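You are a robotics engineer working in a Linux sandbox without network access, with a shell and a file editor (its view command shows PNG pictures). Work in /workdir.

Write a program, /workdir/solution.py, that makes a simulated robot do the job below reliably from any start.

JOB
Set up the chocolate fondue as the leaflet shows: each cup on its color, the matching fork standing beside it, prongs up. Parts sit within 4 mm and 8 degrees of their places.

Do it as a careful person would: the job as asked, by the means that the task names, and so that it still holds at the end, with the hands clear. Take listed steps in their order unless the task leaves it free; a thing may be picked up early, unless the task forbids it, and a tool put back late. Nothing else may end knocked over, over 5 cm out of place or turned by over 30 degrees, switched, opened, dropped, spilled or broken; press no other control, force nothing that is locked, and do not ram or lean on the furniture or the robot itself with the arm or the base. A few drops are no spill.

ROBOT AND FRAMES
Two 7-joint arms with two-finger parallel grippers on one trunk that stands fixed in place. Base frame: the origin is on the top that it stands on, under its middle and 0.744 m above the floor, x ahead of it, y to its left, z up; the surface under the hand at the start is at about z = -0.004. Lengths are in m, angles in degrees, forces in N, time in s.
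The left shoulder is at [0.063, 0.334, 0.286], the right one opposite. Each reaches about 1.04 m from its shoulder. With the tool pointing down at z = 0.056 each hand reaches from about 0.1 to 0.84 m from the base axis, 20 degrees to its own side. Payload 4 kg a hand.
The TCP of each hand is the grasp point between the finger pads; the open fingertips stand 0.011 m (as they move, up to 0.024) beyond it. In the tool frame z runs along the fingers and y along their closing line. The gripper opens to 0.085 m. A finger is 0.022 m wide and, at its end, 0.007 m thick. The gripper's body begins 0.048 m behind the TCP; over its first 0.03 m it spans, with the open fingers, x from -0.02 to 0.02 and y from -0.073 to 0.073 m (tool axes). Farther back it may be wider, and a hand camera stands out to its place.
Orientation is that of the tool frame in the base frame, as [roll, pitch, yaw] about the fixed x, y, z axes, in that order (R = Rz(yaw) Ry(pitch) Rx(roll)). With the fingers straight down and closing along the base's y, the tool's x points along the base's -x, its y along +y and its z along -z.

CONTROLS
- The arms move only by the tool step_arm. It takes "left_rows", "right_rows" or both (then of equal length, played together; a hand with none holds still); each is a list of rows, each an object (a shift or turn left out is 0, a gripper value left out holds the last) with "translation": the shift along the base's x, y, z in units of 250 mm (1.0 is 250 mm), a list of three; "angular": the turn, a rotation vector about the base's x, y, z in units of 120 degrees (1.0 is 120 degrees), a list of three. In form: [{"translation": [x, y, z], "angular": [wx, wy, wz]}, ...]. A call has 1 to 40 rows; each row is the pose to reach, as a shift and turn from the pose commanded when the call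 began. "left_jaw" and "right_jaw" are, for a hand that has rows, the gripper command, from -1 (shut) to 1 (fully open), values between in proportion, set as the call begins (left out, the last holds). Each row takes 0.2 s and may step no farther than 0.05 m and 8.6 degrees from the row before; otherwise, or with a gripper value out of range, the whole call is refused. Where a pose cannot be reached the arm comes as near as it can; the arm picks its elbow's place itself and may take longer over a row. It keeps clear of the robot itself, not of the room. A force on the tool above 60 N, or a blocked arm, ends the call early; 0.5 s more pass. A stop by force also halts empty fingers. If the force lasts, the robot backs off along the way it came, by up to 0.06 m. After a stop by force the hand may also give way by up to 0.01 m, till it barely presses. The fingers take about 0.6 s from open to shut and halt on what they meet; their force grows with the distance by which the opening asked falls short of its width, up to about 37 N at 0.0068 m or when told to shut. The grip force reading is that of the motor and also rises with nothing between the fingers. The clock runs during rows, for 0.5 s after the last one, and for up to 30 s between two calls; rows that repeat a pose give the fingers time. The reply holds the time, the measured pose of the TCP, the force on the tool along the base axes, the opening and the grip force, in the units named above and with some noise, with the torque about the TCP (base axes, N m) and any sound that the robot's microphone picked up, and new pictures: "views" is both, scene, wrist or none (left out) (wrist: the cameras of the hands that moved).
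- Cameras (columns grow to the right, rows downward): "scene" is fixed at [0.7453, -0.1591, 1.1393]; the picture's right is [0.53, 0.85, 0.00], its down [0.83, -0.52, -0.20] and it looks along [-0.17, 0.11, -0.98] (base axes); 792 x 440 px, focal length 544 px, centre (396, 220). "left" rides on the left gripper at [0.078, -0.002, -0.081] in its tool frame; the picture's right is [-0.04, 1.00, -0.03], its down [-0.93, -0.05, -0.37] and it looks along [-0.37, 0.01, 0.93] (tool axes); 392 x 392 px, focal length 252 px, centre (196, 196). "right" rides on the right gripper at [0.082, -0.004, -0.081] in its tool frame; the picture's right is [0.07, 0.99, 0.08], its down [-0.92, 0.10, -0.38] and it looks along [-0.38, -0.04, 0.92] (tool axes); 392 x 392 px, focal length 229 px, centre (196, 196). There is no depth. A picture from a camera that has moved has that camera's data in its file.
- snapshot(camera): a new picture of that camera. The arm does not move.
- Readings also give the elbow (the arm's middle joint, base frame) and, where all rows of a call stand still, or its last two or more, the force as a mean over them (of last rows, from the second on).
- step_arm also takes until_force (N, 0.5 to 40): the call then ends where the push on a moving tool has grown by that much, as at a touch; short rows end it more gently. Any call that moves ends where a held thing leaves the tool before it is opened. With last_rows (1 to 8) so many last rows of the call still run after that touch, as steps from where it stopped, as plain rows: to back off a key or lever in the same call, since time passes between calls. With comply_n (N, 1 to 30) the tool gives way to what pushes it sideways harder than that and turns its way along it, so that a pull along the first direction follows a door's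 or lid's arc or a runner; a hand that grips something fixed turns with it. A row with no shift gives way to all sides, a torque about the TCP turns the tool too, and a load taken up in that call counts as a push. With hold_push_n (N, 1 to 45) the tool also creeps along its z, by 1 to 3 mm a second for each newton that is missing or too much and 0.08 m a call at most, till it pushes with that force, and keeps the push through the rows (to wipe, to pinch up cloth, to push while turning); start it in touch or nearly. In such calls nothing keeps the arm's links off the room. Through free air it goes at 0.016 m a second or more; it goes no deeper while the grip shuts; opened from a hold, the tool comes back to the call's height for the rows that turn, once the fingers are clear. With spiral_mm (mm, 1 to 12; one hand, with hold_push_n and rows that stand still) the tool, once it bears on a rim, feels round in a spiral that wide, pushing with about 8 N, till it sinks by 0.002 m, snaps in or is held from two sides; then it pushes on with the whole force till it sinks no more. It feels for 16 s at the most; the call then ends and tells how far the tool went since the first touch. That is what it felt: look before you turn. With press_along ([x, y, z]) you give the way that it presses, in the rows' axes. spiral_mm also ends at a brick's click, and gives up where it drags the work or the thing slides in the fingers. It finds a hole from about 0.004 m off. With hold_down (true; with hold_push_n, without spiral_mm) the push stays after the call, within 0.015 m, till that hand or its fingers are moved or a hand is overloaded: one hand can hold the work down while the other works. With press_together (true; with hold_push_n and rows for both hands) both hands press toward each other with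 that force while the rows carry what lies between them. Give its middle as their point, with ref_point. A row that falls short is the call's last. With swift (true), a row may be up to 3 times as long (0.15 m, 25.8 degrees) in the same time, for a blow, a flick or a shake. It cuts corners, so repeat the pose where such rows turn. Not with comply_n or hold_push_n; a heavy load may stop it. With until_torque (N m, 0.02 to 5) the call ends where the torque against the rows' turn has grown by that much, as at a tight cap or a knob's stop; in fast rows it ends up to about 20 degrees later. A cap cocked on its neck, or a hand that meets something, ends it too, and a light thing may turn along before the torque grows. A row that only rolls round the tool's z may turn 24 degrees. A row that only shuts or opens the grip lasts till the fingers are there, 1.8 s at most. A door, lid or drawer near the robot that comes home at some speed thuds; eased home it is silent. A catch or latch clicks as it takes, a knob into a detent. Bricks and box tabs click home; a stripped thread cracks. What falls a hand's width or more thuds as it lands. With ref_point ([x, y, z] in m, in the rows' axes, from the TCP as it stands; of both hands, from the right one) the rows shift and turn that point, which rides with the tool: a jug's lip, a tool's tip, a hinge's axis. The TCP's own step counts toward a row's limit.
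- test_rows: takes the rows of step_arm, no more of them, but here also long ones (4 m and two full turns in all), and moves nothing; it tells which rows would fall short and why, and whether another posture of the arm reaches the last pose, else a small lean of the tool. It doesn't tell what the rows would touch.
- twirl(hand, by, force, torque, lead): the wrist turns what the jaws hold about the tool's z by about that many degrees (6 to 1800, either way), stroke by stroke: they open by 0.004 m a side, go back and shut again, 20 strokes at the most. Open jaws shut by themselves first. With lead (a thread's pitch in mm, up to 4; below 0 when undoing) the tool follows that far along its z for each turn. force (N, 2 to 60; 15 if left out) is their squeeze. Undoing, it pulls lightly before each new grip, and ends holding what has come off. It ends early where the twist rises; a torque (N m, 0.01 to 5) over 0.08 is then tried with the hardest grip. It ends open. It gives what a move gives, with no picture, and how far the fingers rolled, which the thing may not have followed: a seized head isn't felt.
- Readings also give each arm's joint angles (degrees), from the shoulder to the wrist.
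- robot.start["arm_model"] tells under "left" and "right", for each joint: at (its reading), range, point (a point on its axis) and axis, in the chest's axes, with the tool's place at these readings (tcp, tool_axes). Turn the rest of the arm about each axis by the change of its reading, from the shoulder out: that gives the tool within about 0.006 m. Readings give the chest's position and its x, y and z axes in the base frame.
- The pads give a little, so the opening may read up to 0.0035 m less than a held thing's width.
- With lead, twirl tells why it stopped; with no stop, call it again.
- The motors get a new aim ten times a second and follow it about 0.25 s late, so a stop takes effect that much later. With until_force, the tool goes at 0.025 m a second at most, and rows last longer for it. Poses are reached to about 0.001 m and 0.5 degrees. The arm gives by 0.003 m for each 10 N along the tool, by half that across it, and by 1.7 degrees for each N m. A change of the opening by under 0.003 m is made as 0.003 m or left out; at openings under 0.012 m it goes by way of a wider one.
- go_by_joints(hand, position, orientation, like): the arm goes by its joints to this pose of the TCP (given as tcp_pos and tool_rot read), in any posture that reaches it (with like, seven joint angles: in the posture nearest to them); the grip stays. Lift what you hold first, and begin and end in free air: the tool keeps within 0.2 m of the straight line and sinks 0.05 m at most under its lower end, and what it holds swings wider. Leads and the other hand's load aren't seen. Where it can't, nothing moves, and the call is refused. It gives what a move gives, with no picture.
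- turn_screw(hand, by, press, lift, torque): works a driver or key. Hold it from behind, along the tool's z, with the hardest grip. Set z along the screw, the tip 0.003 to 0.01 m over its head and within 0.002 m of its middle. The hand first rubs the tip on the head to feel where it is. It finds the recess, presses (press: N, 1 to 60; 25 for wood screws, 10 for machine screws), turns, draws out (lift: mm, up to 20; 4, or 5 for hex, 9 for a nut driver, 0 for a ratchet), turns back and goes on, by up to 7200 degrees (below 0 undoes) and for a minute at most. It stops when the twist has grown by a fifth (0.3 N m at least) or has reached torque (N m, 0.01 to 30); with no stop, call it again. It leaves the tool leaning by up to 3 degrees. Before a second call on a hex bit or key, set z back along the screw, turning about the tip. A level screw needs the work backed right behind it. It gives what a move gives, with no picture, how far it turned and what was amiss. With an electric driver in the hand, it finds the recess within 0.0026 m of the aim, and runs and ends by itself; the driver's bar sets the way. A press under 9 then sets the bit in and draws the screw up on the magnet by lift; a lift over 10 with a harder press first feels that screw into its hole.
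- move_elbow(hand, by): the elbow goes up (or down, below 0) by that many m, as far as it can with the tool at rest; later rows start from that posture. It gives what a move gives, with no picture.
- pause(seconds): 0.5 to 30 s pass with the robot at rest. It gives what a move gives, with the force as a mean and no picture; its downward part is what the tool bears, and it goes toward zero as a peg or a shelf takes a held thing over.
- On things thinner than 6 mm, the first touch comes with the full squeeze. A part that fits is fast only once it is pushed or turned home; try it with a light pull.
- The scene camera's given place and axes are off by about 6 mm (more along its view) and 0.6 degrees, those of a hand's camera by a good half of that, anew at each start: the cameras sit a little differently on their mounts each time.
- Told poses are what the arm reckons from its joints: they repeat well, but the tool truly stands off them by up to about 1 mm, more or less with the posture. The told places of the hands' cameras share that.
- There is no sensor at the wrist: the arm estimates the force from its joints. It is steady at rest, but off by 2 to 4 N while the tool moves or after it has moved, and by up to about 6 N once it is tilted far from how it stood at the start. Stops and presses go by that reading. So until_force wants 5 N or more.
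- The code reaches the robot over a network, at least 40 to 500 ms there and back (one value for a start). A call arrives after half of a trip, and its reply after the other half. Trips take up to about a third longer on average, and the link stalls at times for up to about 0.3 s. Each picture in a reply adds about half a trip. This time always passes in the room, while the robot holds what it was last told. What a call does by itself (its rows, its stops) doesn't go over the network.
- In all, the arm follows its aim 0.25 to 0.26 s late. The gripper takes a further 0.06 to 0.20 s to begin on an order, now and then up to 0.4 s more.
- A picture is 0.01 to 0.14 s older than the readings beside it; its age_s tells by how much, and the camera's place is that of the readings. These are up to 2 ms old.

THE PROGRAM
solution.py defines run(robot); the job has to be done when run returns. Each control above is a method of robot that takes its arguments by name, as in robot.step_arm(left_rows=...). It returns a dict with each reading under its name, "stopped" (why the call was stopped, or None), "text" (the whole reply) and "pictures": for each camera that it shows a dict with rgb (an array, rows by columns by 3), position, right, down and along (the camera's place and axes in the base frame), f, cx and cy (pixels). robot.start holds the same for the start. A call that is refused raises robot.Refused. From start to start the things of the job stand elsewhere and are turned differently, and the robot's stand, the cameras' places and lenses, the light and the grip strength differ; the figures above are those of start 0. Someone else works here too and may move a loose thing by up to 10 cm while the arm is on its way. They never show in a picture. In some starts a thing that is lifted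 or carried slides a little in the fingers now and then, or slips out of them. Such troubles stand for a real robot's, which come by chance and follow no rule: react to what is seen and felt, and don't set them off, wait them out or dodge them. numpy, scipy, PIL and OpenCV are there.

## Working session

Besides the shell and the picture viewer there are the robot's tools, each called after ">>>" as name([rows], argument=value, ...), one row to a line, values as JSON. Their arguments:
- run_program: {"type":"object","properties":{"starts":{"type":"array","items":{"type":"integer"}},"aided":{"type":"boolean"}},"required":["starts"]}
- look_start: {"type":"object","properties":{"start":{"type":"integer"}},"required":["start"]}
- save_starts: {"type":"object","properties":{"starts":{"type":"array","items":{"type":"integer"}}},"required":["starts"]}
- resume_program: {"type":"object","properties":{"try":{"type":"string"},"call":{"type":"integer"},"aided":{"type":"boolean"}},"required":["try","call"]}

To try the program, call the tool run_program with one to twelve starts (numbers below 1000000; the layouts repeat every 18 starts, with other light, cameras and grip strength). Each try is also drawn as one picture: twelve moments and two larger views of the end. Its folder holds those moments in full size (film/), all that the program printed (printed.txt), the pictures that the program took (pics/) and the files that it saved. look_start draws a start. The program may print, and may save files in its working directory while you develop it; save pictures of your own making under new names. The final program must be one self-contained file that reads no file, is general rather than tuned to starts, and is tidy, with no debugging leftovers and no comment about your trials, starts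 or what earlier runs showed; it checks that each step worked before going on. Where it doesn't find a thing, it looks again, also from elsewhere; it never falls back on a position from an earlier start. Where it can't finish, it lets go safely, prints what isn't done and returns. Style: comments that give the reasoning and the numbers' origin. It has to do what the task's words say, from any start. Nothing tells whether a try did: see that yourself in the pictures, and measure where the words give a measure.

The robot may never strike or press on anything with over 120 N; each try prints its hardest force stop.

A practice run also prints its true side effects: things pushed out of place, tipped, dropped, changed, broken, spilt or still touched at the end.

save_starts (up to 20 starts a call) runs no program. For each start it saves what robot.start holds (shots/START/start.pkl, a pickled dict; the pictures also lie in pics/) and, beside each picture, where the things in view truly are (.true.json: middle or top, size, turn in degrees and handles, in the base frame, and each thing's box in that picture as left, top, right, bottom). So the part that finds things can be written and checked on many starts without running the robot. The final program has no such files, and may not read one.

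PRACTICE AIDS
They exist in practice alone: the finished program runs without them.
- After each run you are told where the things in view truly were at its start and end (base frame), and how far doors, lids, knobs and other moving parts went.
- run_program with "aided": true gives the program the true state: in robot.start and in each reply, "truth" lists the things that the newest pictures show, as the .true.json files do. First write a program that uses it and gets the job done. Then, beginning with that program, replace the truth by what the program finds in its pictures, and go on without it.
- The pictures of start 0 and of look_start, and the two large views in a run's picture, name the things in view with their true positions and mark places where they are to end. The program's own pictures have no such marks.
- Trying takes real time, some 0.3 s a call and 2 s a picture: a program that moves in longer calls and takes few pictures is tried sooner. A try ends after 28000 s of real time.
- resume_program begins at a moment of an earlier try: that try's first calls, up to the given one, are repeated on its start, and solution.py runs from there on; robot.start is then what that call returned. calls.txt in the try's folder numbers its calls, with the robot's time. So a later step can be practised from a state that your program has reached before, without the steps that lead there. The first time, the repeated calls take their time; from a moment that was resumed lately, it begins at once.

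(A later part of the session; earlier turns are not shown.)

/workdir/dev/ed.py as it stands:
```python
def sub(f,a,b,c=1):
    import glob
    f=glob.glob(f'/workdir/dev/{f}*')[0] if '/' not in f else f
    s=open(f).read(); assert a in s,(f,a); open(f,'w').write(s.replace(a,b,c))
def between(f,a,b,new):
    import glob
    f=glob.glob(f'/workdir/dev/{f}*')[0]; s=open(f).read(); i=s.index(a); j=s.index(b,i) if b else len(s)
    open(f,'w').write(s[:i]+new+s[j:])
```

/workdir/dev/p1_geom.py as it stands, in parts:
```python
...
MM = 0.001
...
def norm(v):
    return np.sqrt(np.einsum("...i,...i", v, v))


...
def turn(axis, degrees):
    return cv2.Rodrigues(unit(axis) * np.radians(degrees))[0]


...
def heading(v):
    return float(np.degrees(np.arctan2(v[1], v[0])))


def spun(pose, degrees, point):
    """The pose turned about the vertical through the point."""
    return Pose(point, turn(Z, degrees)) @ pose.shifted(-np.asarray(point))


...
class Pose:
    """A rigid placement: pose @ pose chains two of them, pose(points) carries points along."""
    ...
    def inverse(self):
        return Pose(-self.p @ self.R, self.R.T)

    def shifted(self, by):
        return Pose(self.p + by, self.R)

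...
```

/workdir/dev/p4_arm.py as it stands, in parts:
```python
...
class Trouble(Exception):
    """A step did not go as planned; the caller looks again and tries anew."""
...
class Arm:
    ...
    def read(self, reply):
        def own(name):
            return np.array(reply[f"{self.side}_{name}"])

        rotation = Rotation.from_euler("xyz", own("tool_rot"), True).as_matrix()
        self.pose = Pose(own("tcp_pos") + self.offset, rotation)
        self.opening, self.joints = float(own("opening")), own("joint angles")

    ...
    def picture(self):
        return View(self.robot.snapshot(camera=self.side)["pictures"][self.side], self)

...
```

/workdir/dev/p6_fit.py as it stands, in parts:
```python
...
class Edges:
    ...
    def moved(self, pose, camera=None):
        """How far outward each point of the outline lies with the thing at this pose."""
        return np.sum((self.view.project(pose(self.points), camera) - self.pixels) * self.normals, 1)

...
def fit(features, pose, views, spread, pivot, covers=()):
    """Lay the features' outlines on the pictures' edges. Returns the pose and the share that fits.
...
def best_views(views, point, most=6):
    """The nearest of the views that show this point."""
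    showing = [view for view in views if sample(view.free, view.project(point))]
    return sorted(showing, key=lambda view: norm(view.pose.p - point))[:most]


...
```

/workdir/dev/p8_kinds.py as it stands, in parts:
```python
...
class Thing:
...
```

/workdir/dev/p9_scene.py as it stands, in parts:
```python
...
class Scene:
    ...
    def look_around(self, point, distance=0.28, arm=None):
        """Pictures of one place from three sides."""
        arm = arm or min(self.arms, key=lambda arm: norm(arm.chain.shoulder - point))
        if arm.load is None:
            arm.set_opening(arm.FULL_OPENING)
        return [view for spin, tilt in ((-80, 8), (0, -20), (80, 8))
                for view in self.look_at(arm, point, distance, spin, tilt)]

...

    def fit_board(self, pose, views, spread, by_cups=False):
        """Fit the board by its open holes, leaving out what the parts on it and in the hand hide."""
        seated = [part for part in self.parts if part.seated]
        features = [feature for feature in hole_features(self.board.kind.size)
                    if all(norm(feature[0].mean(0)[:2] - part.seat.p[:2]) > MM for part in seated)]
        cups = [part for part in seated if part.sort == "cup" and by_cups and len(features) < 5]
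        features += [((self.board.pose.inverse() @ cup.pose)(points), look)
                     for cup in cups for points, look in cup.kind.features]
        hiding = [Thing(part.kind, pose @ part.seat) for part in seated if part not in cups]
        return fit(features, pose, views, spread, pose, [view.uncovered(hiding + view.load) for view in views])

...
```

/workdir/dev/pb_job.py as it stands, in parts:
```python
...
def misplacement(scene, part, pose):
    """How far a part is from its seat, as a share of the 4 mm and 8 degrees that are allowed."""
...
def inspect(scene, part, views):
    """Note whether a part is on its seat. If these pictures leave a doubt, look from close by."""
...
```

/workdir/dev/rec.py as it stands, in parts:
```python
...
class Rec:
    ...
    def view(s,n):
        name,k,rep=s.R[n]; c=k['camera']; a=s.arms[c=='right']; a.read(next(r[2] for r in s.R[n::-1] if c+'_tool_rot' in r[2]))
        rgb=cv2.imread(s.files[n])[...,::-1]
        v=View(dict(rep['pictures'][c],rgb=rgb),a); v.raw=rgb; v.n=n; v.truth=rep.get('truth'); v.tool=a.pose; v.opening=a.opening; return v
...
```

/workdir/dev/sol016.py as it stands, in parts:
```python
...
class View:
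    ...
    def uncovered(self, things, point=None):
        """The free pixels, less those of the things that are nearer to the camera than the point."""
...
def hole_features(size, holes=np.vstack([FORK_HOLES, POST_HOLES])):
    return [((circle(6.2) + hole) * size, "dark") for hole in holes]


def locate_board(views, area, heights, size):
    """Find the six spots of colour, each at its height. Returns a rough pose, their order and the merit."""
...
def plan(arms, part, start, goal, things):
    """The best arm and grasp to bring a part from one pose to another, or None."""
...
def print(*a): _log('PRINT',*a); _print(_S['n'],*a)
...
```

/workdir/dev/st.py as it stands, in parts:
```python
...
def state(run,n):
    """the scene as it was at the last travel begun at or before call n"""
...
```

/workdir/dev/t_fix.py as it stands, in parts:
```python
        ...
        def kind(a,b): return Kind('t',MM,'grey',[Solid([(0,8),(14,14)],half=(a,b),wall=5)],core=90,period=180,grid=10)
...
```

```bash
cd /workdir && cat dev/pb_*.py dev/z_log.py dev/ed.py
```

```text
# ---------------------------------------------------------------- moving one part

class Transfer:
    """One part's way in one hand, from where it is to its seat or to another place."""

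    def __init__(self, scene, part, chosen):
        self.scene, self.part, self.arm, self.grasp = scene, part, chosen.arm, chosen.grasp
        # The full grip would crush the tea light's foil cup; 2 mm of squeeze give about 10 N.
        self.squeezed = self.grasp.width - 2 * MM if part.sort == "light" else 0

    def holding(self):
        opening, width = self.arm.opening, self.grasp.width
        return opening > self.squeezed + 0.6 * MM and abs(opening - width) < 2 * MM + 0.2 * width

    def take(self):
        scene, part, arm, grasp = self.scene, self.part, self.arm, self.grasp
        arm.set_opening(grasp.opening)
        scene.travel(arm, (part.pose @ grasp.tool).shifted(HOVER * Z), drop=HOVER)
        pose, share = scene.refit(part, [arm.picture()], (1.2, 1.2, 0.3, 0, 0, 1.5))
        if share < 0.3:
            raise Trouble("it is no longer where it was")
        part.pose, tool = pose, pose @ grasp.tool
        arm.move(tool.shifted(0.034 * Z))
        blocked = arm.feel(tool) > 2.5 * MM
        if not blocked:
            arm.set_opening(self.squeezed)
        if blocked or not self.holding():
            part.failed.append(tool)
            self.let_go()
            raise Trouble("the fingers met something" if blocked else "the fingers did not close on it")
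        # Closing has centred it between the fingers; otherwise it is where the picture showed it.
        off = tool.inverse()(arm.pose.p) * (1, 0, 1)
        arm.load = Thing(part.kind, grasp.tool.inverse().shifted(-off))
        part.origin, part.pose, part.aligned = part.origin or pose, None, False
        arm.move(tool.shifted(0.03 * Z), step=0.015)

    def check_grip(self, view):
        """Find the part between the fingers, where it may have slid or swung along their pads."""
        arm, kind = self.arm, self.part.kind
        if not self.holding():
            raise Trouble("it has slipped out")
        # The pot always sags a little. Other parts seldom move, so it takes a far better fit to show it.
        firm = (1, 2, 1, 2.5, 1, 2) if kind.name == "pot" else (0.4, 0.2, 0.4, 0.1, 0.3, 0.1)
        (pose, share), (slid, slid_share) = (
            fit(kind.features + kind.pointer, arm.pose @ arm.load.pose, [view], spread, arm.pose)
            for spread in (firm, np.maximum(firm, (5, 0, 5, 0, 6, 0))))
        arm.load.pose = arm.pose.inverse() @ (slid if slid_share > share + 0.3 else pose)

    def hover_over(self, goal):
        """Bring the part, as it now sits in the hand, over the goal. Returns the tool's pose there."""
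        arm = self.arm
        grasp = self.grasp._replace(tool=arm.load.pose.inverse())
        tools, cost = placings(arm, self.part, grasp, goal, self.scene.things())
        there = np.array([norm(tool.p + HOVER * Z - arm.pose.p) < 0.02
                          and norm(rotvec(tool.R @ arm.pose.R.T)) < 8 for tool in tools])
        best = np.argmin(cost - 3 * there)
        if np.isinf(cost[best]):
            raise Trouble("held like this it can't be put there")
        if not there[best]:
            self.scene.travel(arm, tools[best].shifted(HOVER * Z), drop=HOVER)
        return tools[best]

    def aim_at_seat(self):
        """Hover over the seat and look at part and board. Returns the tool pose that seats it."""
        scene = self.scene
        for _ in range(2):
            self.hover_over(scene.board.pose @ self.part.seat)
            view = self.arm.picture()
            self.check_grip(view)
            board = scene.sight_board(view)
            if board:
                break
            scene.find_board(scene.look_around(scene.board.pose.p, arm=self.arm))
        return self.hover_over((board or scene.board.pose) @ self.part.seat)

    def insert(self):
        """Lower the part into its seat. Where it lands on the edge, aim anew and try all round."""
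        part, arm = self.part, self.arm
        above, beyond = (part.sink + 5 * MM) * Z, 7 * MM
        # The camera looks along the pads, so in that direction the part's place is least sure.
        around = sorted(itertools.product(range(-4, 5), range(-2, 3), [0]),
                        key=lambda steps: steps[0] ** 2 + 5 * steps[1] ** 2)
        for count in (1, 7, 27):
            tool = self.aim_at_seat()
            for offset in part.play * np.array(around[:count]) @ pad_axes(tool).T:
                arm.move(tool.shifted(offset + above), step=0.02)
                short = arm.feel(tool.shifted(offset - beyond * Z)) - beyond
                if 2 * MM < short < part.sink - 3 * MM:
                    # It has entered but binds. The arm has given way toward the hole: go on from there.
                    short = arm.feel(Pose(np.append(arm.pose.p[:2], tool.p[2] - beyond), tool.R)) - beyond
                if -6 * MM < short < max(part.sink / 2, 3 * MM):
                    return self.let_go()
                arm.move(tool.shifted(offset + above))
            arm.move(tool.shifted(HOVER * Z))
        raise Trouble("it does not go in")

    def set_down(self, place):
        self.hover_over(place)
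        self.check_grip(self.arm.picture())
        tool = self.hover_over(place)
        self.arm.move(tool.shifted(0.02 * Z))
        self.arm.feel(tool.shifted(-6 * MM * Z))
        self.let_go()

    def let_go(self):
        arm = self.arm
        if arm.load and self.holding():
            self.part.pose = arm.pose @ arm.load.pose
        arm.load = None
        arm.set_opening(self.grasp.opening)
        arm.move(arm.aim.shifted(0.015 * Z - 0.045 * arm.aim.axis), step=0.02)

    def give_up(self):
        """Get the hand empty: put the part back where it came from, or else straight down."""
        if self.arm.load and self.holding():
            try:
                self.set_down(self.part.origin)
            except Trouble:
                for _ in range(6):
                    if not self.holding() or self.arm.feel(self.arm.aim.shifted(-0.07 * Z)) > 3 * MM:
                        break
        if self.arm.load:
            self.let_go()


# ---------------------------------------------------------------- the job

def stopover(scene, part, goal, limit):
    """A place to lay the part down and take it anew, if that costs less than the limit."""
    things, best = scene.things(without=part), (limit, None, None)
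    places = [part.pose] + [other.origin for other in scene.parts if other.sort == part.sort and other.origin]
    for place, spin in itertools.product(places, (180, 0, 90, 270)):
        place = spun(place, spin, place(part.kind.height / 2 * Z))
        if gaps(things, place(part.kind.skin)[None] + 4 * MM * Z).min() > 2 * MM:
            onward = plan(scene.arms, part, place, goal, things)
            there = onward and onward.cost < best[0] and plan(scene.arms, part, part.pose, place, things)
            if there and there.cost + onward.cost < best[0]:
                best = there.cost + onward.cost, there, place
    return best[1:]


def misplacement(scene, part, pose):
    """How far a part is from its seat, as a share of the 4 mm and 8 degrees that are allowed."""
    off = (scene.board.pose @ part.seat).inverse() @ pose
    period = 360 if part.sort == "pot" else part.kind.period
    turned = abs(wrap(heading(off.R[:, 0]), period)) if period else 0
    return max(norm(off(part.kind.middle) - part.kind.middle) / (4 * MM), angle_between(off.axis, Z) / 8,
               turned / 8)


def inspect(scene, part, views):
    """Note whether a part is on its seat. If these pictures leave a doubt, look from close by."""
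    # How deep it sits was felt. One that has left its seat since then stands aside or leans.
    part.pose.p[2] = scene.board.pose(part.seat.p)[2]
    sunk = 0 if part.sort == "rest" else part.sink
    # The fit errs by a quarter of what is allowed. A part that has passed once gets the benefit of that.
    limits = 0.7, 1.0 if part.seated else 0.75
    for close, limit in zip((False, True), limits):
        views = scene.look_around(part.centre, 0.2) if close else views
        pose, share = scene.refit(part, views, (1.5, 1.5, 0.3, 1, 1, 1.5), sunk)
        part.seated = share > 0.3 and misplacement(scene, part, pose) < limit
        if part.seated or close:
            part.pose = pose if share > 0.3 else None
            return part.seated


def review(scene):
    """Check all seated parts that are in sight; the others are under the one that they carry."""
    on_board = [part for part in scene.parts if part.seated]
    sorts = {part.sort for part in on_board}
    covered_by = {"holder": "light", "light": "rest", "post": "rest", "rest": "pot"}
    views = scene.look_around(scene.board.pose.p, 0.34)
    scene.find_board(views)
    return all([inspect(scene, part, views) for part in on_board if covered_by.get(part.sort) not in sorts])


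def roll_clear(scene, part):
    """A fallen part has come to rest against something: roll it off, shut fingertips on its back."""
    things = scene.things(without=part)
    options = [(np.inf,) * 4]
    for arm, sense, spin, along in itertools.product(scene.arms, (1, -1), (0, 180), (0, -0.02, 0.02)):
        way = sense * unit(np.cross(Z, part.pose.axis))
        if gaps(things, part.pose(part.kind.skin)[None] + 0.012 * way + 4 * MM * Z).min() > 0:
            # The fingertips are 22 mm wide; this puts 4 mm of that on the near side of its back.
            tip = part.centre + along * part.pose.axis + part.kind.radius * Z + 7 * MM * way
            tool = Pose(tip + fingertip(0) * Z, tool_rotation(heading(way) + spin))
            options.append((rate(arm, [tool], 0, things)[0] + 100 * abs(along), arm, tool, way))
    cost, arm, tool, way = min(options, key=lambda option: option[0])
    if np.isfinite(cost):
        arm.set_opening(0)
        scene.travel(arm, tool.shifted(HOVER * Z), drop=HOVER)
        for stroke in (0.007, 0.014):  # it rolls half as far as the fingers go
            arm.move(tool.shifted(8 * MM * Z))
            arm.feel(tool.shifted(-5 * MM * Z))
            arm.move(arm.aim.shifted(stroke * way - MM * Z), step=MM)
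            arm.move(arm.aim.shifted(8 * MM * Z), step=2 * MM)
        arm.move(tool.shifted(HOVER * Z))


def move_part(scene, part):
    """One go at a part: onto its seat or, where no grasp suits both ends, to a stopover."""
    if part.pose is None:
        raise Trouble("it is not to be found")
    goal = scene.board.pose @ part.seat
    chosen, place = plan(scene.arms, part, part.pose, goal, scene.things(without=part)), None
    if chosen is None or chosen.cost > 11:
        first_leg, place = stopover(scene, part, goal, chosen.cost if chosen else np.inf)
        chosen = first_leg or chosen
    if abs(part.pose.axis[2]) < 0.3 and (chosen is None or len(part.failed) > 1):
        roll_clear(scene, part)
        part.failed.clear()
        raise Trouble("there was no room for the fingers")
    if chosen is None:
        raise Trouble("no hand can take it")
    transfer = Transfer(scene, part, chosen)
    try:
        transfer.take()
        if place:
            return transfer.set_down(place)
        transfer.insert()
    except Trouble:
        transfer.give_up()
        raise
    part.pose.p[2] = goal.p[2]
    if not inspect(scene, part, [chosen.arm.picture()]):
        raise Trouble("it does not sit right")


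def align_prongs(scene, fork):
    """Pinch the fork's flat head from above and twist it into line with the board."""
    goal, things = scene.board.pose @ fork.seat, scene.things(without=fork)
    off = heading(goal.R.T @ fork.pose.R[:, 0])
    # The pads square up a head that is within some 40 degrees of them. Otherwise they halt on its
    # edges, 8 mm apart, and it stands crosswise to what was thought.
    for guess in (off, off + 90, off + 45, off - 45):
        options = []
        for arm, spin, tilt in itertools.product(scene.arms, (90, 270), range(-45, 46, 15)):
            R = tool_rotation(spin, tilt)
            grasp = Grasp(Pose(178 * fork.kind.size * Z - 0.018 * R[:, 2], R), 0, 0.024, abs(tilt) / 15)
            way = [goal @ Pose(R=turn(Z, t)) @ grasp.tool for t in np.linspace(wrap(guess, 180), 0, 13)]
            options.append((grasp.cost + rate(arm, way, grasp.opening, things).max(), arm, way))
        cost, arm, way = min(options, key=lambda option: option[0])
        if np.isinf(cost):
            continue
        arm.set_opening(grasp.opening)
        scene.travel(arm, way[0].shifted(HOVER * Z), drop=HOVER)
        if scene.refit(fork, [arm.picture()], (1.5, 1.5, 1, 1, 1, 0))[1] < 0.15:
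            raise Trouble("it is no longer where it was")
        arm.move(way[0].shifted(0.024 * Z))
        if arm.feel(way[0]) < 3 * MM:
            arm.set_opening(0)
        flat = MM < arm.opening < 3 * MM
        if flat:
            arm.move(*way[1:])
        arm.set_opening(grasp.opening)
        arm.move(arm.aim.shifted(0.045 * Z))
        if flat:
            fork.pose, fork.aligned = goal, True
            return
    raise Trouble("its prongs could not be turned")


def open_steps(scene):
    """What is still to do, in the leaflet's order, as (action, part)."""
    # The hand comes to a fork's hole from the side, so the middle holes go first, then the far ones.
    forks = sorted(scene.parts[-6:], key=lambda fork: (
        abs(fork.seat.p[1]) > MM, -norm(scene.board.pose(fork.seat.p) - scene.arms[1].chain.shoulder)))
    return ([(move_part, part) for part in scene.parts[:-6] + forks if not part.seated]
            + [(align_prongs, fork) for fork in forks if fork.seated and not fork.aligned])


def set_up(scene):
    """Work off the steps. After a setback, look at everything anew, each time from another side."""
    spins, setbacks, stale = (0, 0, 40, -40, 20, -20, 60), 0, False
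    for _ in range(80):  # the job has 27 steps if all goes well
        action, part = next(iter(open_steps(scene)), (None, None))
        try:
            if not scene.parts:
                scene.survey(spins[setbacks])
            elif stale:
                scene.look_again(part, spins[setbacks])
                review(scene)
            elif action:
                action(scene, part)
                setbacks = 0 if part.seated else setbacks
            elif review(scene):
                return
            stale = False
        except Trouble as trouble:
            print(f"{part.kind.name if part else 'board'}: {trouble}")
            setbacks, stale = setbacks + 1, True
            if setbacks == len(spins):
                return


def run(robot):
    arms = [Arm(robot, side) for side in ("left", "right")]
    scene = Scene(arms)
    try:
        for arm in arms:
            arm.move(arm.aim.shifted(max(0.36 - arm.aim.p[2], 0) * Z))  # over the leaflet's top
            arm.hop(*arm.chain.sweep(arm.aim, arm.joints, arm.home, arm.posture(arm.home)))
        set_up(scene)
        for arm in arms:
            arm.travel(arm.home, scene.things())
    except Trouble as trouble:
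        print(f"An arm could not move clear: {trouble}")
    undone = [part.kind.name + "'s prongs" * (action is align_prongs) for action, part in open_steps(scene)]
    if undone or not scene.parts:
        print("Not done:", ", ".join(undone) or "everything, since the board was not found")
    else:
        print("The fondue is set up.")


# ================= development logging only
import pickle as _pk, sys as _sys, traceback as _tb, time as _tm
_L=[]; _REC=[]; _S=dict(n=0,truth=[],known={},clock=0)
def _log(*a): _L.append(f"{_S['n']:4d} {_S['clock']:5.0f} "+' '.join(str(x) for x in a))
_print=print
def print(*a): _log('PRINT',*a); _print(_S['n'],*a)
class _R:
    def __init__(s,r): s._r=r; s.start=r.start; s.Refused=r.Refused; s.note('start',{},r.start)
    def note(s,name,k,rep):
        d={a:b for a,b in rep.items() if a not in('pictures','text')}; d['pictures']={c:{a:b for a,b in p.items() if a!='rgb'} for c,p in rep.get('pictures',{}).items()}
        _REC.append((name,k,d)); _S['clock']=rep.get('clock',_S['clock'])
        if rep.get('heard'): _log('HEARD',rep['heard'])
        if rep.get('stopped') and 'until_force' not in k: _log('STOPPED',name,rep['stopped'])
        if rep.get('truth') and rep.get('pictures'):
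            _S['truth']=rep['truth']
    def __getattr__(s,name):
        def f(**k):
            _S['n']+=1
            try: rep=getattr(s._r,name)(**k)
            except s.Refused as e: _REC.append((name,k,str(e))); _log('REFUSED',name,e); raise
            last=next(r[2] for r in _REC[::-1] if 'clock' in r[2] and 'left_tcp_pos' in r[2]); cpu=_tm.process_time()-_S.get('t',0); _S['t']=_tm.process_time()
            if name=='go_by_joints' and _REC[-1][0]!='snapshot':
                j=k['hand']+'_joint angles'; dq=np.abs(np.subtract(rep[j],last[j])).max(); dt=rep['clock']-last['clock']-cpu; off=np.abs(np.subtract(rep[j],k['like'])).max()
                if dt>2+dq/20 or off>15: _log('SLOW',f'dq{dq:.0f} dt{dt:.1f} off{off:.0f}')
            s.note(name,k,rep); return rep
        return f
def _true(kind,pose):
    nm=kind.name.split(); tt=[x for x in _S['truth'] if nm[0] in x['name'].split() and nm[-1]==x['name'].split()[-1]]
    if not tt or pose is None: return ''
    c=pose((0,-25*kind.size*(kind.name=='pot'),-12*kind.size if kind.name=='board' else kind.height/2)); t=min(tt,key=lambda x:norm(c-x['centre']))
    return f"err{((c-t['centre'])*1000).round(1)} tilt {angle_between(pose.axis,Z):.0f}/{t['tilt']} yaw {heading(pose.R[:,0]):.0f}/{t['yaw']:.0f}"
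_fit=fit
def fit(features,pose,views,spread,pivot,covers=()):
    p,s=_fit(features,pose,views,spread,pivot,covers)
    f=_sys._getframe(1); names=[]
    while f and len(names)<4: names.append(f.f_code.co_name); f=f.f_back
    if not {'find','calibrate','find_tray','search','set_on_floor'}&set(names):
        d=pivot.inverse()@p@pose.inverse()@pivot
        _log('  fit',[n for n in names if n[0]!='<' and n not in('refit','g')][0],f'{s:.2f} v{len(views)}',(d.p*1000).round(1),rotvec(d.R).round(1))
    return p,s
def _wrap(owner,name,after=None,before=None):
    old=owner[name] if isinstance(owner,dict) else getattr(owner,name)
    def g(*a,**k):
        if before: before(*a)
        r=old(*a,**k)
        if after: after(r,*a)
        return r
    owner.__setitem__(name,g) if isinstance(owner,dict) else setattr(owner,name,g)
_G=globals()
_wrap(_G,'find',lambda r,kind,*a:_sys._getframe(2).f_code.co_name=='sweep' or _log('  find',kind.name,[round(x[0],2) for x in r[:6 if kind.name=='post' else 3]],r[0][1](kind.middle).round(3) if r else ''))
_wrap(_G,'find_tray',lambda r,*a:_log('  tray',round(r[0],2),r[1] and r[1].kind.solids[0].half,r[1] and r[1].pose.p.round(3)))
_wrap(_G,'calibrate',lambda r,*a:_log('calibrate',r[0].p.round(4),round(heading(r[0].R[:,0]),1),round(r[1]*1000,4),round(r[2],2)))
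_wrap(Scene,'refit',lambda r,s,part,*a:_log('   ',part.kind.name,_true(part.kind,r[0])) if _S['truth'] and _sys._getframe(2).f_code.co_name!='search' else 0)
_wrap(Scene,'search',lambda r,s,p,v:_log('SEARCHED',p.kind.name,p.pose and p.centre.round(3),_true(p.kind,p.pose)),lambda s,p,v:_log('SEARCH',p.kind.name))
_wrap(_G,'roll_clear',before=lambda *a:_log('ROLL'))
_wrap(Scene,'find_board',before=lambda *a:_log('FIND_BOARD'))
_wrap(Transfer,'take',lambda r,s:_log('  took',s.arm.opening),lambda s:_log('TAKE',s.part.kind.name,s.arm.side,s.part.centre.round(3),'tilt',round(angle_between((s.part.pose@s.grasp.tool).axis,-Z))))
_wrap(Transfer,'check_grip',lambda r,s,v:_log('    grip',s.arm.opening,_true(s.part.kind,s.arm.pose@s.arm.load.pose)))
_wrap(Transfer,'set_down',before=lambda s,p:_log('SET_DOWN',p.p.round(3)))
_wrap(Arm,'feel',lambda r,s,p:_log('  feel left',round(r*1000,1),((s.pose.p-p.p)[:2]*1000).round(1)))
_wrap(_G,'inspect',lambda r,sc,part,v:_log('  inspect',part.kind.name,part.seated,part.pose and round(misplacement(sc,part,part.pose),2)))
_wrap(_G,'align_prongs',lambda r,sc,f:_log('  aligned',r),lambda sc,f:_log('ALIGN',f.kind.name))
_wrap(Arm,'set_opening',lambda r,s,o:_log('  shut',s.opening,_REC[-1][2][s.side+'_grip_force']) if s.opening>o+.0005 or o==0 else 0)
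_ST={}
def _state(sc,arm,goal,*a):
    P=lambda p:p and (p.p.copy(),p.R.copy())
    _ST[_S['n']]=dict(size=sc.kinds['board'].size,fx=[(f.kind.name,f.kind.solids[0].half[:2],*P(f.pose)) for f in sc.things() if not isinstance(f,Part)],
        parts=[(p.kind.name,P(p.pose),p.seat.p,p.sink,p.play,p.seated,P(p.origin)) for p in sc.parts],side=arm.side,goal=P(goal),
        arms=[(P(a.aim),a.joints,a.opening,a.load and (a.load.kind.name,P(a.load.pose)),a.mount_error,a.offset) for a in sc.arms])
_wrap(Scene,'travel',before=_state)
_run=run
def run(robot):
    np.set_printoptions(suppress=True); t=_tm.process_time()
    try: _run(_R(robot))
    except Exception: _log(_tb.format_exc()); _print(_tb.format_exc()[-900:])
    finally:
        _print('calls',_S['n'],'clock',_S['clock'],'cpu',round(_tm.process_time()-t))
        if not _S.get('replay'): open('log.txt','w').write('\n'.join(_L)+'\n'); _pk.dump(_REC,open('rec.pkl','wb')); _pk.dump(_ST,open('states.pkl','wb'))
def sub(f,a,b,c=1):
    import glob
    f=glob.glob(f'/workdir/dev/{f}*')[0] if '/' not in f else f
    s=open(f).read(); assert a in s,(f,a); open(f,'w').write(s.replace(a,b,c))
def between(f,a,b,new):
    import glob
    f=glob.glob(f'/workdir/dev/{f}*')[0]; s=open(f).read(); i=s.index(a); j=s.index(b,i) if b else len(s)
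    open(f,'w').write(s[:i]+new+s[j:])
```

```bash
cd /workdir && cat dev/st.py dev/rec.py dev/odd.py dev/lg.sh; ls; ls dev; ls tries 2>/dev/null | tail -20
```

```text
exec(open('dev/rec.py').read())
def state(run,n):
    """the scene as it was at the last travel begun at or before call n"""
    d='runs/'+run.replace('_','_start'); ST=pickle.load(open(d+'/states.pkl','rb')); s=ST[max(k for k in ST if k<=n)]
    r=Rec(run); sc=Scene(r.arms); size=s['size']; K=sc.kinds=catalogue(size); sc.leaflets=[]; sc.rec=r
    for nm,half,p,R in s['fx']:
        t=Thing(tray(half/MM) if nm=='tray' else K[nm],Pose(p,R))
        if nm=='table': sc.table=t
        elif nm=='board': sc.board=t
        elif nm!='pillar': getattr(sc,nm+'s').append(t)
    for nm,pose,seat,sink,play,seated,origin in s['parts']:
        P=Part(K[nm],seat/size,sink/size,play/MM); P.pose=pose and Pose(*pose); P.seated=seated; P.origin=origin and Pose(*origin); sc.parts.append(P)
    for a,(aim,j,o,load,me,off) in zip(sc.arms,s['arms']):
        a.correct(me,off); a.pose=a.aim=Pose(*aim); a.joints=j; a.opening=o; a.load=load and Thing(K[load[0]],Pose(*load[1]))
    return sc,sc.arms[s['side']=='right'],Pose(*s['goal'])
exec(open('dev/off.py').read())
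import os
class Rec:
    """views of a recorded try; cal() calibrates on the survey pictures"""
    def __init__(s,d):
        s.d=d=d if '/' in d else 'runs/'+d.replace('_','_start'); s.R=pickle.load(open(d+'/rec.pkl','rb'))
        s.arms=[Arm(NS(start=s.R[0][2]),x) for x in('left','right')]
        s.shots=[n for n,r in enumerate(s.R) if r[0]=='snapshot']
        s.files=dict(zip(s.shots,sorted(glob.glob(d+'/pics/*.png'),key=lambda f:int(f.split('/')[-1].split('_')[0]))[3:]))
        s.first=min([n for n,r in enumerate(s.R) if any(k.endswith('_jaw') and v<.99 for k,v in r[1].items())]+[9999])
    def view(s,n):
        name,k,rep=s.R[n]; c=k['camera']; a=s.arms[c=='right']; a.read(next(r[2] for r in s.R[n::-1] if c+'_tool_rot' in r[2]))
        rgb=cv2.imread(s.files[n])[...,::-1]
        v=View(dict(rep['pictures'][c],rgb=rgb),a); v.raw=rgb; v.n=n; v.truth=rep.get('truth'); v.tool=a.pose; v.opening=a.opening; return v
    def survey_views(s): return [s.view(n) for n in s.shots if n<s.first]
    def cal(s):
        f=s.d+'/cal.pkl'
        if not os.path.exists(f):
            V=s.survey_views(); size=.965*MM
            b,col,m=locate_board(V,Scene.AREA,dict.fromkeys(COLOURS,.012),size)[:3]; b,size,sh=calibrate(s.arms,V,b.shifted(18*MM*Z),size)
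            pickle.dump((b.p,b.R,size,col,[(a.mount_error,a.offset) for a in s.arms]),open(f,'wb'))
        p,R,s.size,s.colours,e=pickle.load(open(f,'rb')); s.board=Pose(p,R); s.K=catalogue(s.size); s.table=p[2]-24*s.size
        for a,x in zip(s.arms,e): a.correct(*x)
        return s
def draw(v,things=(),z=2):
    im=cv2.resize(v.raw[...,::-1],None,fx=z,fy=z,interpolation=cv2.INTER_CUBIC); im=(255*(im/255.)**.7).astype('u1')
    for k,p in things:
        if (p(k.middle)-v.pose.p)@v.pose.axis<.03: continue
        for pts,look in k.features+k.pointer:
            on,n=outline(pts,p,v); uv=v.project(p(on))
            for u,f in zip(uv,sample(v.free,uv)):
                if np.abs(u).max()<2000: cv2.circle(im,tuple(((u+.5)*z-.5).round().astype(int).tolist()),1,(255,255,0) if f else (0,0,255),-1)
    cv2.putText(im,str(getattr(v,'n','')),(2,14),0,.5,(0,255,255),1)
    return im
def crop(v,k,p,size=300,pad=25,look=None):
    """outline points coloured by the weight they get"""
    uv=v.project(p(k.solids[0].points)); c=(uv.min(0)+uv.max(0))/2; h=min((uv.max(0)-uv.min(0)).max()/2+pad,200); z=size/2/h
    M=np.array([[z,0,size/2-z*c[0]],[0,z,size/2-z*c[1]]]); im=cv2.warpAffine(np.ascontiguousarray(v.raw[...,::-1]),M,(size,size),flags=cv2.INTER_CUBIC); im=(255*(im/255.)**.7).astype('u1')
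    e=Edges(k.features,p,v,v.free,3); o,w=e.nearest(np.full(len(e.points),.2))
    for u,ww in zip(e.pixels@M[:,:2].T+M[:,2],w): cv2.circle(im,tuple(u.round().astype(int).tolist()),2,(0,int(255*ww),int(255*(1-ww))),-1)
    cv2.putText(im,f"{v.arm.side[0]}{getattr(v,'n','')} {w.mean() if len(w) else 0:.2f}",(2,14),0,.5,(0,255,255),1)
    return im
def scenefile(n):
    size,fx,parts=pickle.load(open(f'dev/scene{n}.pkl','rb')); K=catalogue(size)
    return [(K[nm],Pose(*p)) for nm,p,*_ in parts if p]
"""anomalies in the logs of a run"""
import sys,re,glob,pickle,numpy as np
for d in sorted(glob.glob(f'runs/{sys.argv[1]}_start*')):
    if sys.argv[2:] and d.split('start')[1] not in sys.argv[2:]: continue
    print('==',d); cur=''; out=[]; feels=0; pf=''
    for l in open(d+'/log.txt'):
        w=l.split()
        if 'TAKE' in l or 'ALIGN' in l:
            if feels>2: out.append(f'{cur} feels{feels}')
            cur=w[0]+' '+re.sub(r' (left|right).*','',' '.join(w[3:])); feels=0
        if 'feel left' in l: feels+=1
        if len(w)>3 and w[2]=='fit':
            pf=w[3]
            if pf in('take','inspect') and float(w[4])<.45: out.append(f'{w[0]} {pf} share {w[4]}')
        m=re.search(r'err\[(.*?)\] tilt (\d+)/(\d+)',l)
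        if m:
            e=np.array(m[1].split(),float)
            if np.linalg.norm(e)>2.5 or abs(int(m[2])-int(m[3]))>3: out.append(f"{w[0]} {pf} {' '.join(w[2:4]) if 'grip' not in l else cur} {e} {m[2]}/{m[3]}")
        if re.search('PRINT|HEARD|STOPPED|REFUSED|False|Traceback|SLOW|SEARCHED|ROLL',l): out.append(re.sub(' +',' ',l.strip())[:110])
    print(' | '.join(out[:40]))
lg () 
{ 
    awk -v a=$2 -v b=$3 '$1>=a && $1<=b' runs/${1/_/_start}/log.txt | cut -c1-130
}
dev
pics
runs
shots
solution.py
start0
ba0.py
base0.py
cal.pkl
calls.py
ed.py
exp_base.py
lg.sh
meas.py
mk.sh
mont.py
moves.py
odd.py
off.py
ortho_all.py
p1_geom.py
p2_kin.py
p3_shapes.py
p4_arm.py
p5_view.py
p6_fit.py
p7_board.py
p8_kinds.py
p9_scene.py
pa_plan.py
pb_job.py
rec.py
replay.py
scene014_0.pkl
scene014_5.pkl
scene015_38.pkl
scene015_40.pkl
scene016_45.pkl
scene100.pkl
scene101.pkl
scene102.pkl
scene106.pkl
scene107.pkl
scene91.pkl
scene92.pkl
scene94.pkl
scene96.pkl
sh.py
sol016.py
st.py
t_cal.py
t_cup.py
t_dry.py
t_find.py
t_fix.py
t_leaf.py
t_plan.py
t_pot.py
t_scene.py
t_shape.py
t_tray.py
x_collect.py
z_log.py
```

```bash
cd /workdir && python3 - <<'E'
exec(open('dev/ed.py').read())
between('p9','    def fit_board(',None,'''    def fit_board(self, pose, views, spread, by_outline):
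        """Fit the board by its open holes, leaving out what the parts on it and in the hand hide."""
        seated = [part for part in self.parts if part.seated]
        features = [feature for feature in hole_features(self.board.kind.size)
                    if all(norm(feature[0].mean(0)[:2] - part.seat.p[:2]) > MM for part in seated)]
        hiding = [Thing(part.kind, pose @ part.seat) for part in seated]
        covers = [view.uncovered(hiding + view.load) for view in views]
        return fit(features + self.board.kind.features * by_outline, pose, views, spread, pose, covers)

    def sight_board(self, view):
        """The board's pose as this hand sees it, which takes out the arm's own error; None if it moved."""
        board = self.board.pose
        # With the holes out of sight, its outline at least shows whether it is still there.
        for by_outline in (False, True):
            pose, share = self.fit_board(board, [view], (1, 1, 0.5, 0, 0, 0.2), by_outline)
            if share > self.SURE and norm(pose.p - board.p) < 2 * MM:
                return board if by_outline else pose
        return None

    def find_board(self, views):
        """Find the board anew; what is seated on it has gone along with it."""
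        old, size = self.board.pose, self.board.kind.size
        heights = {cup.kind.look: old.p[2] + (20 if cup.seated else -6) * size for cup in self.parts[:6]}
        found = []
        for pose in (old, locate_board(views, self.AREA, heights, size)[0].shifted(old.p[2] * Z)):
            for spread in ((6, 6, 0, 0, 0, 2), (1, 1, 0, 0, 0, 0.3)):
                pose, share = self.fit_board(pose, best_views(views, pose.p), spread, by_outline=True)
            found.append((share, pose))
        share, pose = max(found, key=lambda one: one[0])
        if share < self.SURE:
            raise Trouble("the board is not to be found")
        for thing in [self.board] + [part for part in self.parts if part.seated]:
            thing.pose = pose @ old.inverse() @ thing.pose


''')
sub('pb','''    goal = scene.board.pose @ part.seat
    chosen, place = plan(''','''    goal, found = scene.board.pose @ part.seat, part.pose
    if misplacement(scene, part, found) < 1 and inspect(scene, part, []):
        return  # it was only taken for misplaced
    part.pose = found
    chosen, place = plan(''')
sub('pb','''    part.pose.p[2] = goal.p[2]
    if not inspect(scene, part, [chosen.arm.picture()]):''','''    # From where the hand is now, the fingers may hide the pot's handle.
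    views = scene.look_around(part.centre) if part.sort == "pot" else [chosen.arm.picture()]
    if not inspect(scene, part, views):''')
E
cat dev/off.py; grep -n "sight_board\|FIND_BOARD\|fit_board" runs/020_start60/log.txt | head -60
```

```text
import pickle,glob,sys,time
from types import SimpleNamespace as NS
for f in sorted(glob.glob('dev/p[0-9a-z]_*.py')): exec(compile(open(f).read(),f,'exec'))
sys.path.insert(0,'dev'); from mont import mont
np.set_printoptions(suppress=True,linewidth=200)
FILES={int(f.split('start')[1].split('/')[0]):f for f in glob.glob('runs/01[23]_*/shots.pkl')}
class FakeArm:
    def __init__(s,side): s.side=side; s.mount_error=np.zeros(6); s.offset=np.zeros(3); s.balls=hand_balls(np.array([.08,0,-.081]))
    def correct(s,m,o): s.mount_error,s.offset=m,o
def load(n):
    truth,S=pickle.load(open(FILES[n],'rb'))
    arms={s:FakeArm(s) for s in('left','right')}; V=[]; T={}
    for tag,side,pic,pose,op,tr in S:
        a=arms[side]; a.pose=Pose(*pose); a.opening=op; a.load=None; v=View(pic,a); v.tag=tag; v.raw=pic['rgb']; V.append(v)
        for t in tr or []: T[t['name']+(str(np.round(np.array(t['centre'][:2])/.02)) if 'post' in t['name'] else '')]=t
    L=[]
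    for t in list(truth)+list(T.values()):
        if not any(u['name']==t['name'] and norm(np.subtract(u['centre'],t['centre']))<.005 for u in L): L.append(t)
    return arms,V,L
def loadcal(n):
    arms,V,T=load(n); p,R,size,e=pickle.load(open('dev/cal.pkl','rb'))[n]
    for a in arms.values(): a.correct(*e[a.side])
    for v in V: v.take_calibration()
    return arms,V,T,Pose(p,R),size
35:  78   191   fit fit_board 0.78 v1 [ 0.2  0.3 -0.2] [0. 0. 0.]
47:  98   231   fit fit_board 0.91 v1 [-0.1 -0.1 -0.2] [0. 0. 0.]
59: 115   262   fit fit_board 0.81 v1 [ 0.4  0.  -0.2] [0. 0. 0.]
71: 133   296   fit fit_board 0.65 v1 [ 0.2 -0.  -0.1] [0. 0. 0.]
78: 168   354 FIND_BOARD
79: 168   354   fit fit_board 0.86 v4 [-0.1  0.1  0. ] [ 0.  0. -0.]
80: 168   354   fit fit_board 0.86 v4 [-0.  0.  0.] [ 0.  0. -0.]
81: 168   354   fit fit_board 0.86 v4 [1.5 4.  0. ] [ 0.   0.  -2.6]
82: 168   354   fit fit_board 0.86 v4 [0. 0. 0.] [ 0.  0. -0.]
103: 191   466 FIND_BOARD
104: 191   466   fit fit_board 0.87 v3 [ 0.1 -0.1  0. ] [0. 0. 0.]
105: 191   466   fit fit_board 0.87 v3 [0. 0. 0.] [0. 0. 0.]
106: 191   466   fit fit_board 0.86 v3 [1.6 3.9 0. ] [ 0.   0.  -2.6]
107: 191   466   fit fit_board 0.87 v3 [ 0. -0.  0.] [ 0.  0. -0.]
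124: 205   500   fit fit_board 0.68 v1 [0.3 0.1 0.1] [0.  0.  0.1]
137: 223   533   fit fit_board 0.90 v1 [-0.1 -0.1  0.1] [0. 0. 0.]
150: 239   564   fit fit_board 0.64 v1 [ 0.2 -0.  -0.3] [ 0.   0.  -0.1]
162: 257   598   fit fit_board 0.80 v1 [ 0.1  0.1 -0.2] [0. 0. 0.]
174: 276   632   fit fit_board 0.68 v1 [-0.1 -0.1 -0. ] [ 0.  0. -0.]
186: 293   661   fit fit_board 0.85 v1 [ 0.  -0.1  0.1] [0. 0. 0.]
198: 309   688   fit fit_board 0.80 v1 [0.3 0.2 0.1] [ 0.  0. -0.]
210: 326   718   fit fit_board 0.68 v1 [0.2 0.1 0.1] [ 0.  0. -0.]
221: 367   787 FIND_BOARD
222: 367   787   fit fit_board 0.87 v4 [-0.   0.1  0. ] [0. 0. 0.]
223: 367   787   fit fit_board 0.87 v4 [-0. -0.  0.] [0. 0. 0.]
224: 367   787   fit fit_board 0.86 v4 [-6.4  3.4  0. ] [ 0.   0.  -2.5]
225: 367   787   fit fit_board 0.87 v4 [-0. -0.  0.] [ 0.  0. -0.]
241: 390   898 FIND_BOARD
242: 390   898   fit fit_board 0.84 v3 [0.1 0.  0. ] [ 0.  0. -0.]
243: 390   898   fit fit_board 0.84 v3 [-0. -0.  0.] [ 0.  0. -0.]
244: 390   898   fit fit_board 0.84 v3 [-6.7  7.3  0. ] [ 0.   0.  -2.6]
245: 390   898   fit fit_board 0.84 v3 [0. 0. 0.] [0. 0. 0.]
276: 403   925   fit fit_board 0.71 v1 [ 0.1 -0.1  0.1] [ 0.  0. -0.]
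289: 421   961   fit fit_board 0.84 v1 [-0.1 -0.3 -0.1] [0. 0. 0.]
304: 442  1008   fit fit_board 0.87 v1 [-0.5  0.   0.2] [0. 0. 0.]
320: 466  1059   fit fit_board 0.73 v1 [ 0.4 -0.4 -0. ] [ 0.  0. -0.]
334: 489  1109   fit fit_board 0.82 v1 [ 0.3 -0.3 -0. ] [0.  0.  0.1]
348: 515  1167   fit fit_board 0.67 v1 [-0.2 -0.1  0. ] [0. 0. 0.]
362: 537  1213   fit fit_board 0.74 v1 [ 0.3 -0.4 -0. ] [0. 0. 0.]
376: 560  1264   fit fit_board 0.37 v1 [-0.4  0.2 -0.2] [0. 0. 0.]
418: 632  1398 FIND_BOARD
419: 632  1398   fit fit_board 0.66 v3 [0.1 0.2 0. ] [ 0.  0. -0.]
420: 632  1398   fit fit_board 0.66 v3 [-0. -0.  0.] [0. 0. 0.]
421: 632  1398   fit fit_board 0.65 v3 [-2.   3.9  0. ] [ 0.   0.  -5.6]
422: 632  1398   fit fit_board 0.66 v3 [-0.   0.1  0. ] [ 0.  0. -0.]
460: 681  1509 FIND_BOARD
461: 681  1509   fit fit_board 0.66 v4 [ 0.1 -0.2  0. ] [0. 0. 0.]
462: 681  1509   fit fit_board 0.66 v4 [ 0. -0.  0.] [ 0.  0. -0.]
463: 681  1509   fit fit_board 0.65 v4 [-6.2  3.2  0. ] [ 0.   0.  -2.5]
464: 681  1509   fit fit_board 0.66 v4 [0.1 0.1 0. ] [ 0.  0. -0.]
473: 702  1605 FIND_BOARD
474: 702  1605   fit fit_board 0.65 v3 [-0.2  0.1  0. ] [ 0.  0. -0.]
475: 702  1605   fit fit_board 0.66 v3 [ 0. -0.  0.] [0. 0. 0.]
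476: 702  1605   fit fit_board 0.63 v3 [-1.9  3.7  0. ] [ 0.   0.  -5.5]
477: 702  1605   fit fit_board 0.66 v3 [-0.2  0.1  0. ] [ 0.   0.  -0.1]
521: 764  1757 FIND_BOARD
522: 764  1757   fit fit_board 0.68 v4 [ 0.2 -0.2  0. ] [0. 0. 0.]
523: 764  1757   fit fit_board 0.68 v4 [-0.  0.  0.] [ 0.  0. -0.]
524: 764  1757   fit fit_board 0.67 v3 [-6.   3.3  0. ] [ 0.  0. -4.]
525: 764  1757   fit fit_board 0.68 v4 [-0.1  0.   0. ] [ 0.  0. -0.]
```

```bash
cd /workdir && cat > dev/t_board.py <<'E'
exec(open('dev/st.py').read())
import re
rng=np.random.default_rng(0)
for run in sys.argv[1:]:
    L=open('runs/'+run.replace('_','_start')+'/log.txt').read().split('\n')
    sights=sorted({int(l.split()[0]) for l in L if 'fit_board' in l and ' v1 ' in l}); finds=sorted({int(l.split()[0]) for l in L if 'FIND_BOARD' in l})
    out=[];fa=0;tot=0
    for n in sights[::int(os.environ.get('EV',1))]:
        sc,arm,_=state(run,n); ld=arm.load; v=sc.rec.view(n); b=sc.board.pose
        r=sc.sight_board(v); out.append('-' if r is None else 'o' if r is b else 'h')
        for k in range(4):
            d=turn(Z,rng.uniform(0,360))@X*rng.uniform(.01,.1); sc.board.pose=spun(b,rng.normal()*3,b.p).shifted(d); tot+=1
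            if sc.sight_board(v): fa+=1; print('  false',n,(b.R.T@d*1000).round(0),[round(sc.fit_board(sc.board.pose,[v],(1,1,.5,0,0,.2),o)[1],2) for o in (0,1)])
    print(run,''.join(out),'false',fa,'of',tot,flush=True)
    for n in finds[:8]:
        sc,arm,_=state(run,n); V=[sc.rec.view(k) for k in [k for k in sc.rec.shots if k<=n][-3:]]; b=sc.board.pose; res=[]
        for k in range(3):
            sc.board.pose=b if k==0 else spun(b,rng.normal()*3,b.p).shifted(turn(Z,rng.uniform(0,360))@X*rng.uniform(.01,.1)) if k==1 else b@Pose(.04*X)
            try: sc.find_board(V); d=b.inverse()@sc.board.pose; res.append(f"{(d.p[:2]*1000).round(1)} {heading(d.R[:,0]):.2f} s{sc.fit_board(sc.board.pose,V,np.zeros(6),1)[1]:.2f}")
            except Trouble: res.append('TROUBLE')
        print('  find',n,sum(p.seated for p in sc.parts),' | '.join(res),flush=True)
E
export OMP_NUM_THREADS=1; (python3 dev/t_board.py 020_50 020_51 020_53 020_55 020_56 020_57 > /tmp/a.txt 2>&1 &  python3 dev/t_board.py 020_58 020_59 020_60 020_61 020_72 > /tmp/b.txt 2>&1; wait); cat /tmp/a.txt /tmp/b.txt
```

```text
  false 198 [ -2. -88.   0.] [0.36, 0.34]
  false 302 [-38.  -2.   0.] [0.0, 0.71]
020_50 hhhhhhhhhhhhhhhhhhhhhhhoo false 2 of 100
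  find 426 14 [-0.1 -0.2] -0.06 s0.79 | [-0.1 -0.2] -0.06 s0.79 | [-0.1 -0.2] -0.06 s0.79
  find 447 14 [-0.4  0.1] 0.06 s0.82 | [-0.4  0.1] 0.06 s0.82 | [-0.4  0.1] 0.06 s0.82
  find 651 20 [-0.2  0.1] 0.02 s0.79 | [-0.2  0.1] 0.02 s0.79 | [-0.2  0.1] 0.02 s0.79
  find 699 20 [ 0. -0.] 0.02 s0.80 | [ 0. -0.] 0.02 s0.80 | [ 0. -0.] 0.02 s0.80
  false 344 [-54.  26.   0.] [0.37, 0.31]
020_51 hhhhhhhhhhhhhohhhhhh false 1 of 80
  find 532 20 [-0.3 -0.2] -0.00 s0.83 | [-0.3 -0.2] -0.00 s0.83 | [-0.3 -0.2] -0.00 s0.83
  false 309 [-87.   0.   0.] [0.0, 0.39]
  false 352 [32. -1.  0.] [0.01, 0.34]
020_53 hhhhhhhhhhhhhhhhhhhh false 2 of 80
  find 526 20 [-0.2 -0.1] -0.03 s0.72 | [-0.2 -0.1] -0.03 s0.72 | [-0.2 -0.1] -0.03 s0.72
  false 348 [17. -1.  0.] [0.0, 0.49]
020_55 hhhhhhhhhhhhohhhhhhh false 1 of 80
  find 517 20 [0.3 0.3] 0.00 s0.64 | [0.3 0.2] 0.01 s0.64 | [0.3 0.2] 0.01 s0.64
020_56 hhhhhhhhhhhhhohhhhhh false 0 of 80
  find 151 3 [-0.3 -0. ] 0.03 s0.68 | [-0.3 -0. ] 0.03 s0.68 | [-0.3 -0. ] 0.03 s0.68
  find 172 3 [ 0.  -0.1] -0.01 s0.76 | [ 0.  -0.1] -0.01 s0.76 | [ 0.  -0.1] -0.01 s0.76
  find 217 4 [-0.3  0.2] 0.04 s0.70 | [-0.3  0.2] 0.04 s0.70 | [-0.3  0.2] 0.04 s0.70
  find 239 4 [-0.  -0.1] -0.02 s0.78 | [-0.  -0.1] -0.02 s0.78 | [-0.  -0.1] -0.02 s0.78
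  find 642 20 [-0.3 -0.1] 0.03 s0.68 | [-0.3 -0.1] 0.03 s0.68 | [-0.3 -0.1] 0.03 s0.68
020_57 hhhhhhhhhhhhohhhhhhhh false 0 of 84
  find 589 20 [-0.3  0. ] 0.02 s0.84 | [-0.3  0. ] 0.02 s0.84 | [-0.3  0. ] 0.02 s0.84
020_58 hhhhhhhhhhhhoohhhhhhh false 0 of 84
  find 555 20 [ 0.  -0.1] -0.03 s0.80 | [ 0.  -0.1] -0.03 s0.80 | [ 0.  -0.1] -0.03 s0.80
  false 203 [  0. -93.   0.] [0.43, 0.41]
020_59 hhhhhhhhhhhhhhhhhhhh false 1 of 80
  find 574 20 [-0.1 -0.1] 0.04 s0.69 | [-0.1 -0.1] 0.04 s0.69 | [-0.1 -0.1] 0.04 s0.69
020_60 hhhhhhhhhhhhhhhhhhhhoooo-------- false 0 of 128
  find 168 4 [-0.1  0.1] -0.01 s0.82 | [-0.1  0.1] -0.01 s0.82 | [-0.1  0.1] -0.01 s0.82
  find 191 4 [ 0.1 -0.1] 0.01 s0.84 | [ 0.1 -0.1] 0.01 s0.84 | [ 0.1 -0.1] 0.01 s0.84
  find 367 12 [-0.1  0.1] 0.01 s0.83 | [-0.1  0.1] 0.01 s0.83 | [-0.1  0.1] 0.01 s0.83
  find 390 12 [0.1 0.1] -0.02 s0.82 | [0.1 0.1] -0.02 s0.82 | [0.1 0.1] -0.02 s0.82
  find 632 20 [0.1 0.4] 0.08 s0.77 | [0.1 0.4] 0.08 s0.77 | [0.1 0.4] 0.08 s0.77
  find 681 19 [-0.1 -0.2] 0.07 s0.75 | [-0.1 -0.2] 0.07 s0.75 | [-0.1 -0.2] 0.07 s0.75
  find 702 19 [-0.3  0.3] 0.08 s0.78 | [-0.3  0.3] 0.08 s0.77 | [-0.3  0.3] 0.08 s0.77
  find 764 17 [-0.  -0.3] -0.01 s0.60 | [-0.  -0.3] -0.01 s0.60 | [-0.  -0.3] -0.01 s0.60
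020_61 hhhhhhhhhhhhhhhhhhhh false 0 of 80
  find 527 20 [-0.4  0.3] 0.03 s0.75 | [-0.4  0.3] 0.03 s0.75 | [-0.4  0.3] 0.03 s0.75
  find 564 19 [ 0.3 -0.6] -0.07 s0.67 | [ 0.3 -0.6] -0.07 s0.67 | [ 0.3 -0.6] -0.07 s0.67
  find 585 19 [-0.1  0.4] -0.12 s0.77 | [-0.1  0.4] -0.12 s0.76 | [-0.1  0.4] -0.12 s0.77
  find 623 18 [ 0.4 -0.1] 0.02 s0.69 | [ 0.4 -0.1] 0.00 s0.69 | [ 0.4 -0.1] 0.00 s0.69
  find 645 18 [-0.8  0.1] -0.33 s0.77 | [-0.7  0.1] -0.33 s0.77 | [-0.7  0.1] -0.33 s0.77
  find 683 18 [-0.4 -0.4] -0.01 s0.70 | [-0.4 -0.4] -0.01 s0.70 | [-0.4 -0.4] -0.01 s0.70
  find 703 18 [-0.1  0.6] -0.06 s0.75 | [-0.   0.6] -0.07 s0.75 | [-0.   0.6] -0.07 s0.75
  find 752 17 [ 0.6 -0.7] 0.12 s0.59 | [ 0.6 -0.8] 0.13 s0.60 | [ 0.6 -0.8] 0.13 s0.60
020_72 hhhhhhhhhhhhohhhhhhhhh false 0 of 88
  find 122 1 [-0.1 -0.1] -0.01 s0.89 | [-0.1 -0.1] -0.01 s0.89 | [-0.1 -0.1] -0.01 s0.89
  find 143 1 [0.2 0. ] 0.04 s0.89 | [0.2 0. ] 0.04 s0.89 | [0.2 0. ] 0.04 s0.89
  find 664 20 [-0.3  0. ] 0.02 s0.82 | [-0.3  0. ] 0.02 s0.82 | [-0.3  0. ] 0.02 s0.82
```

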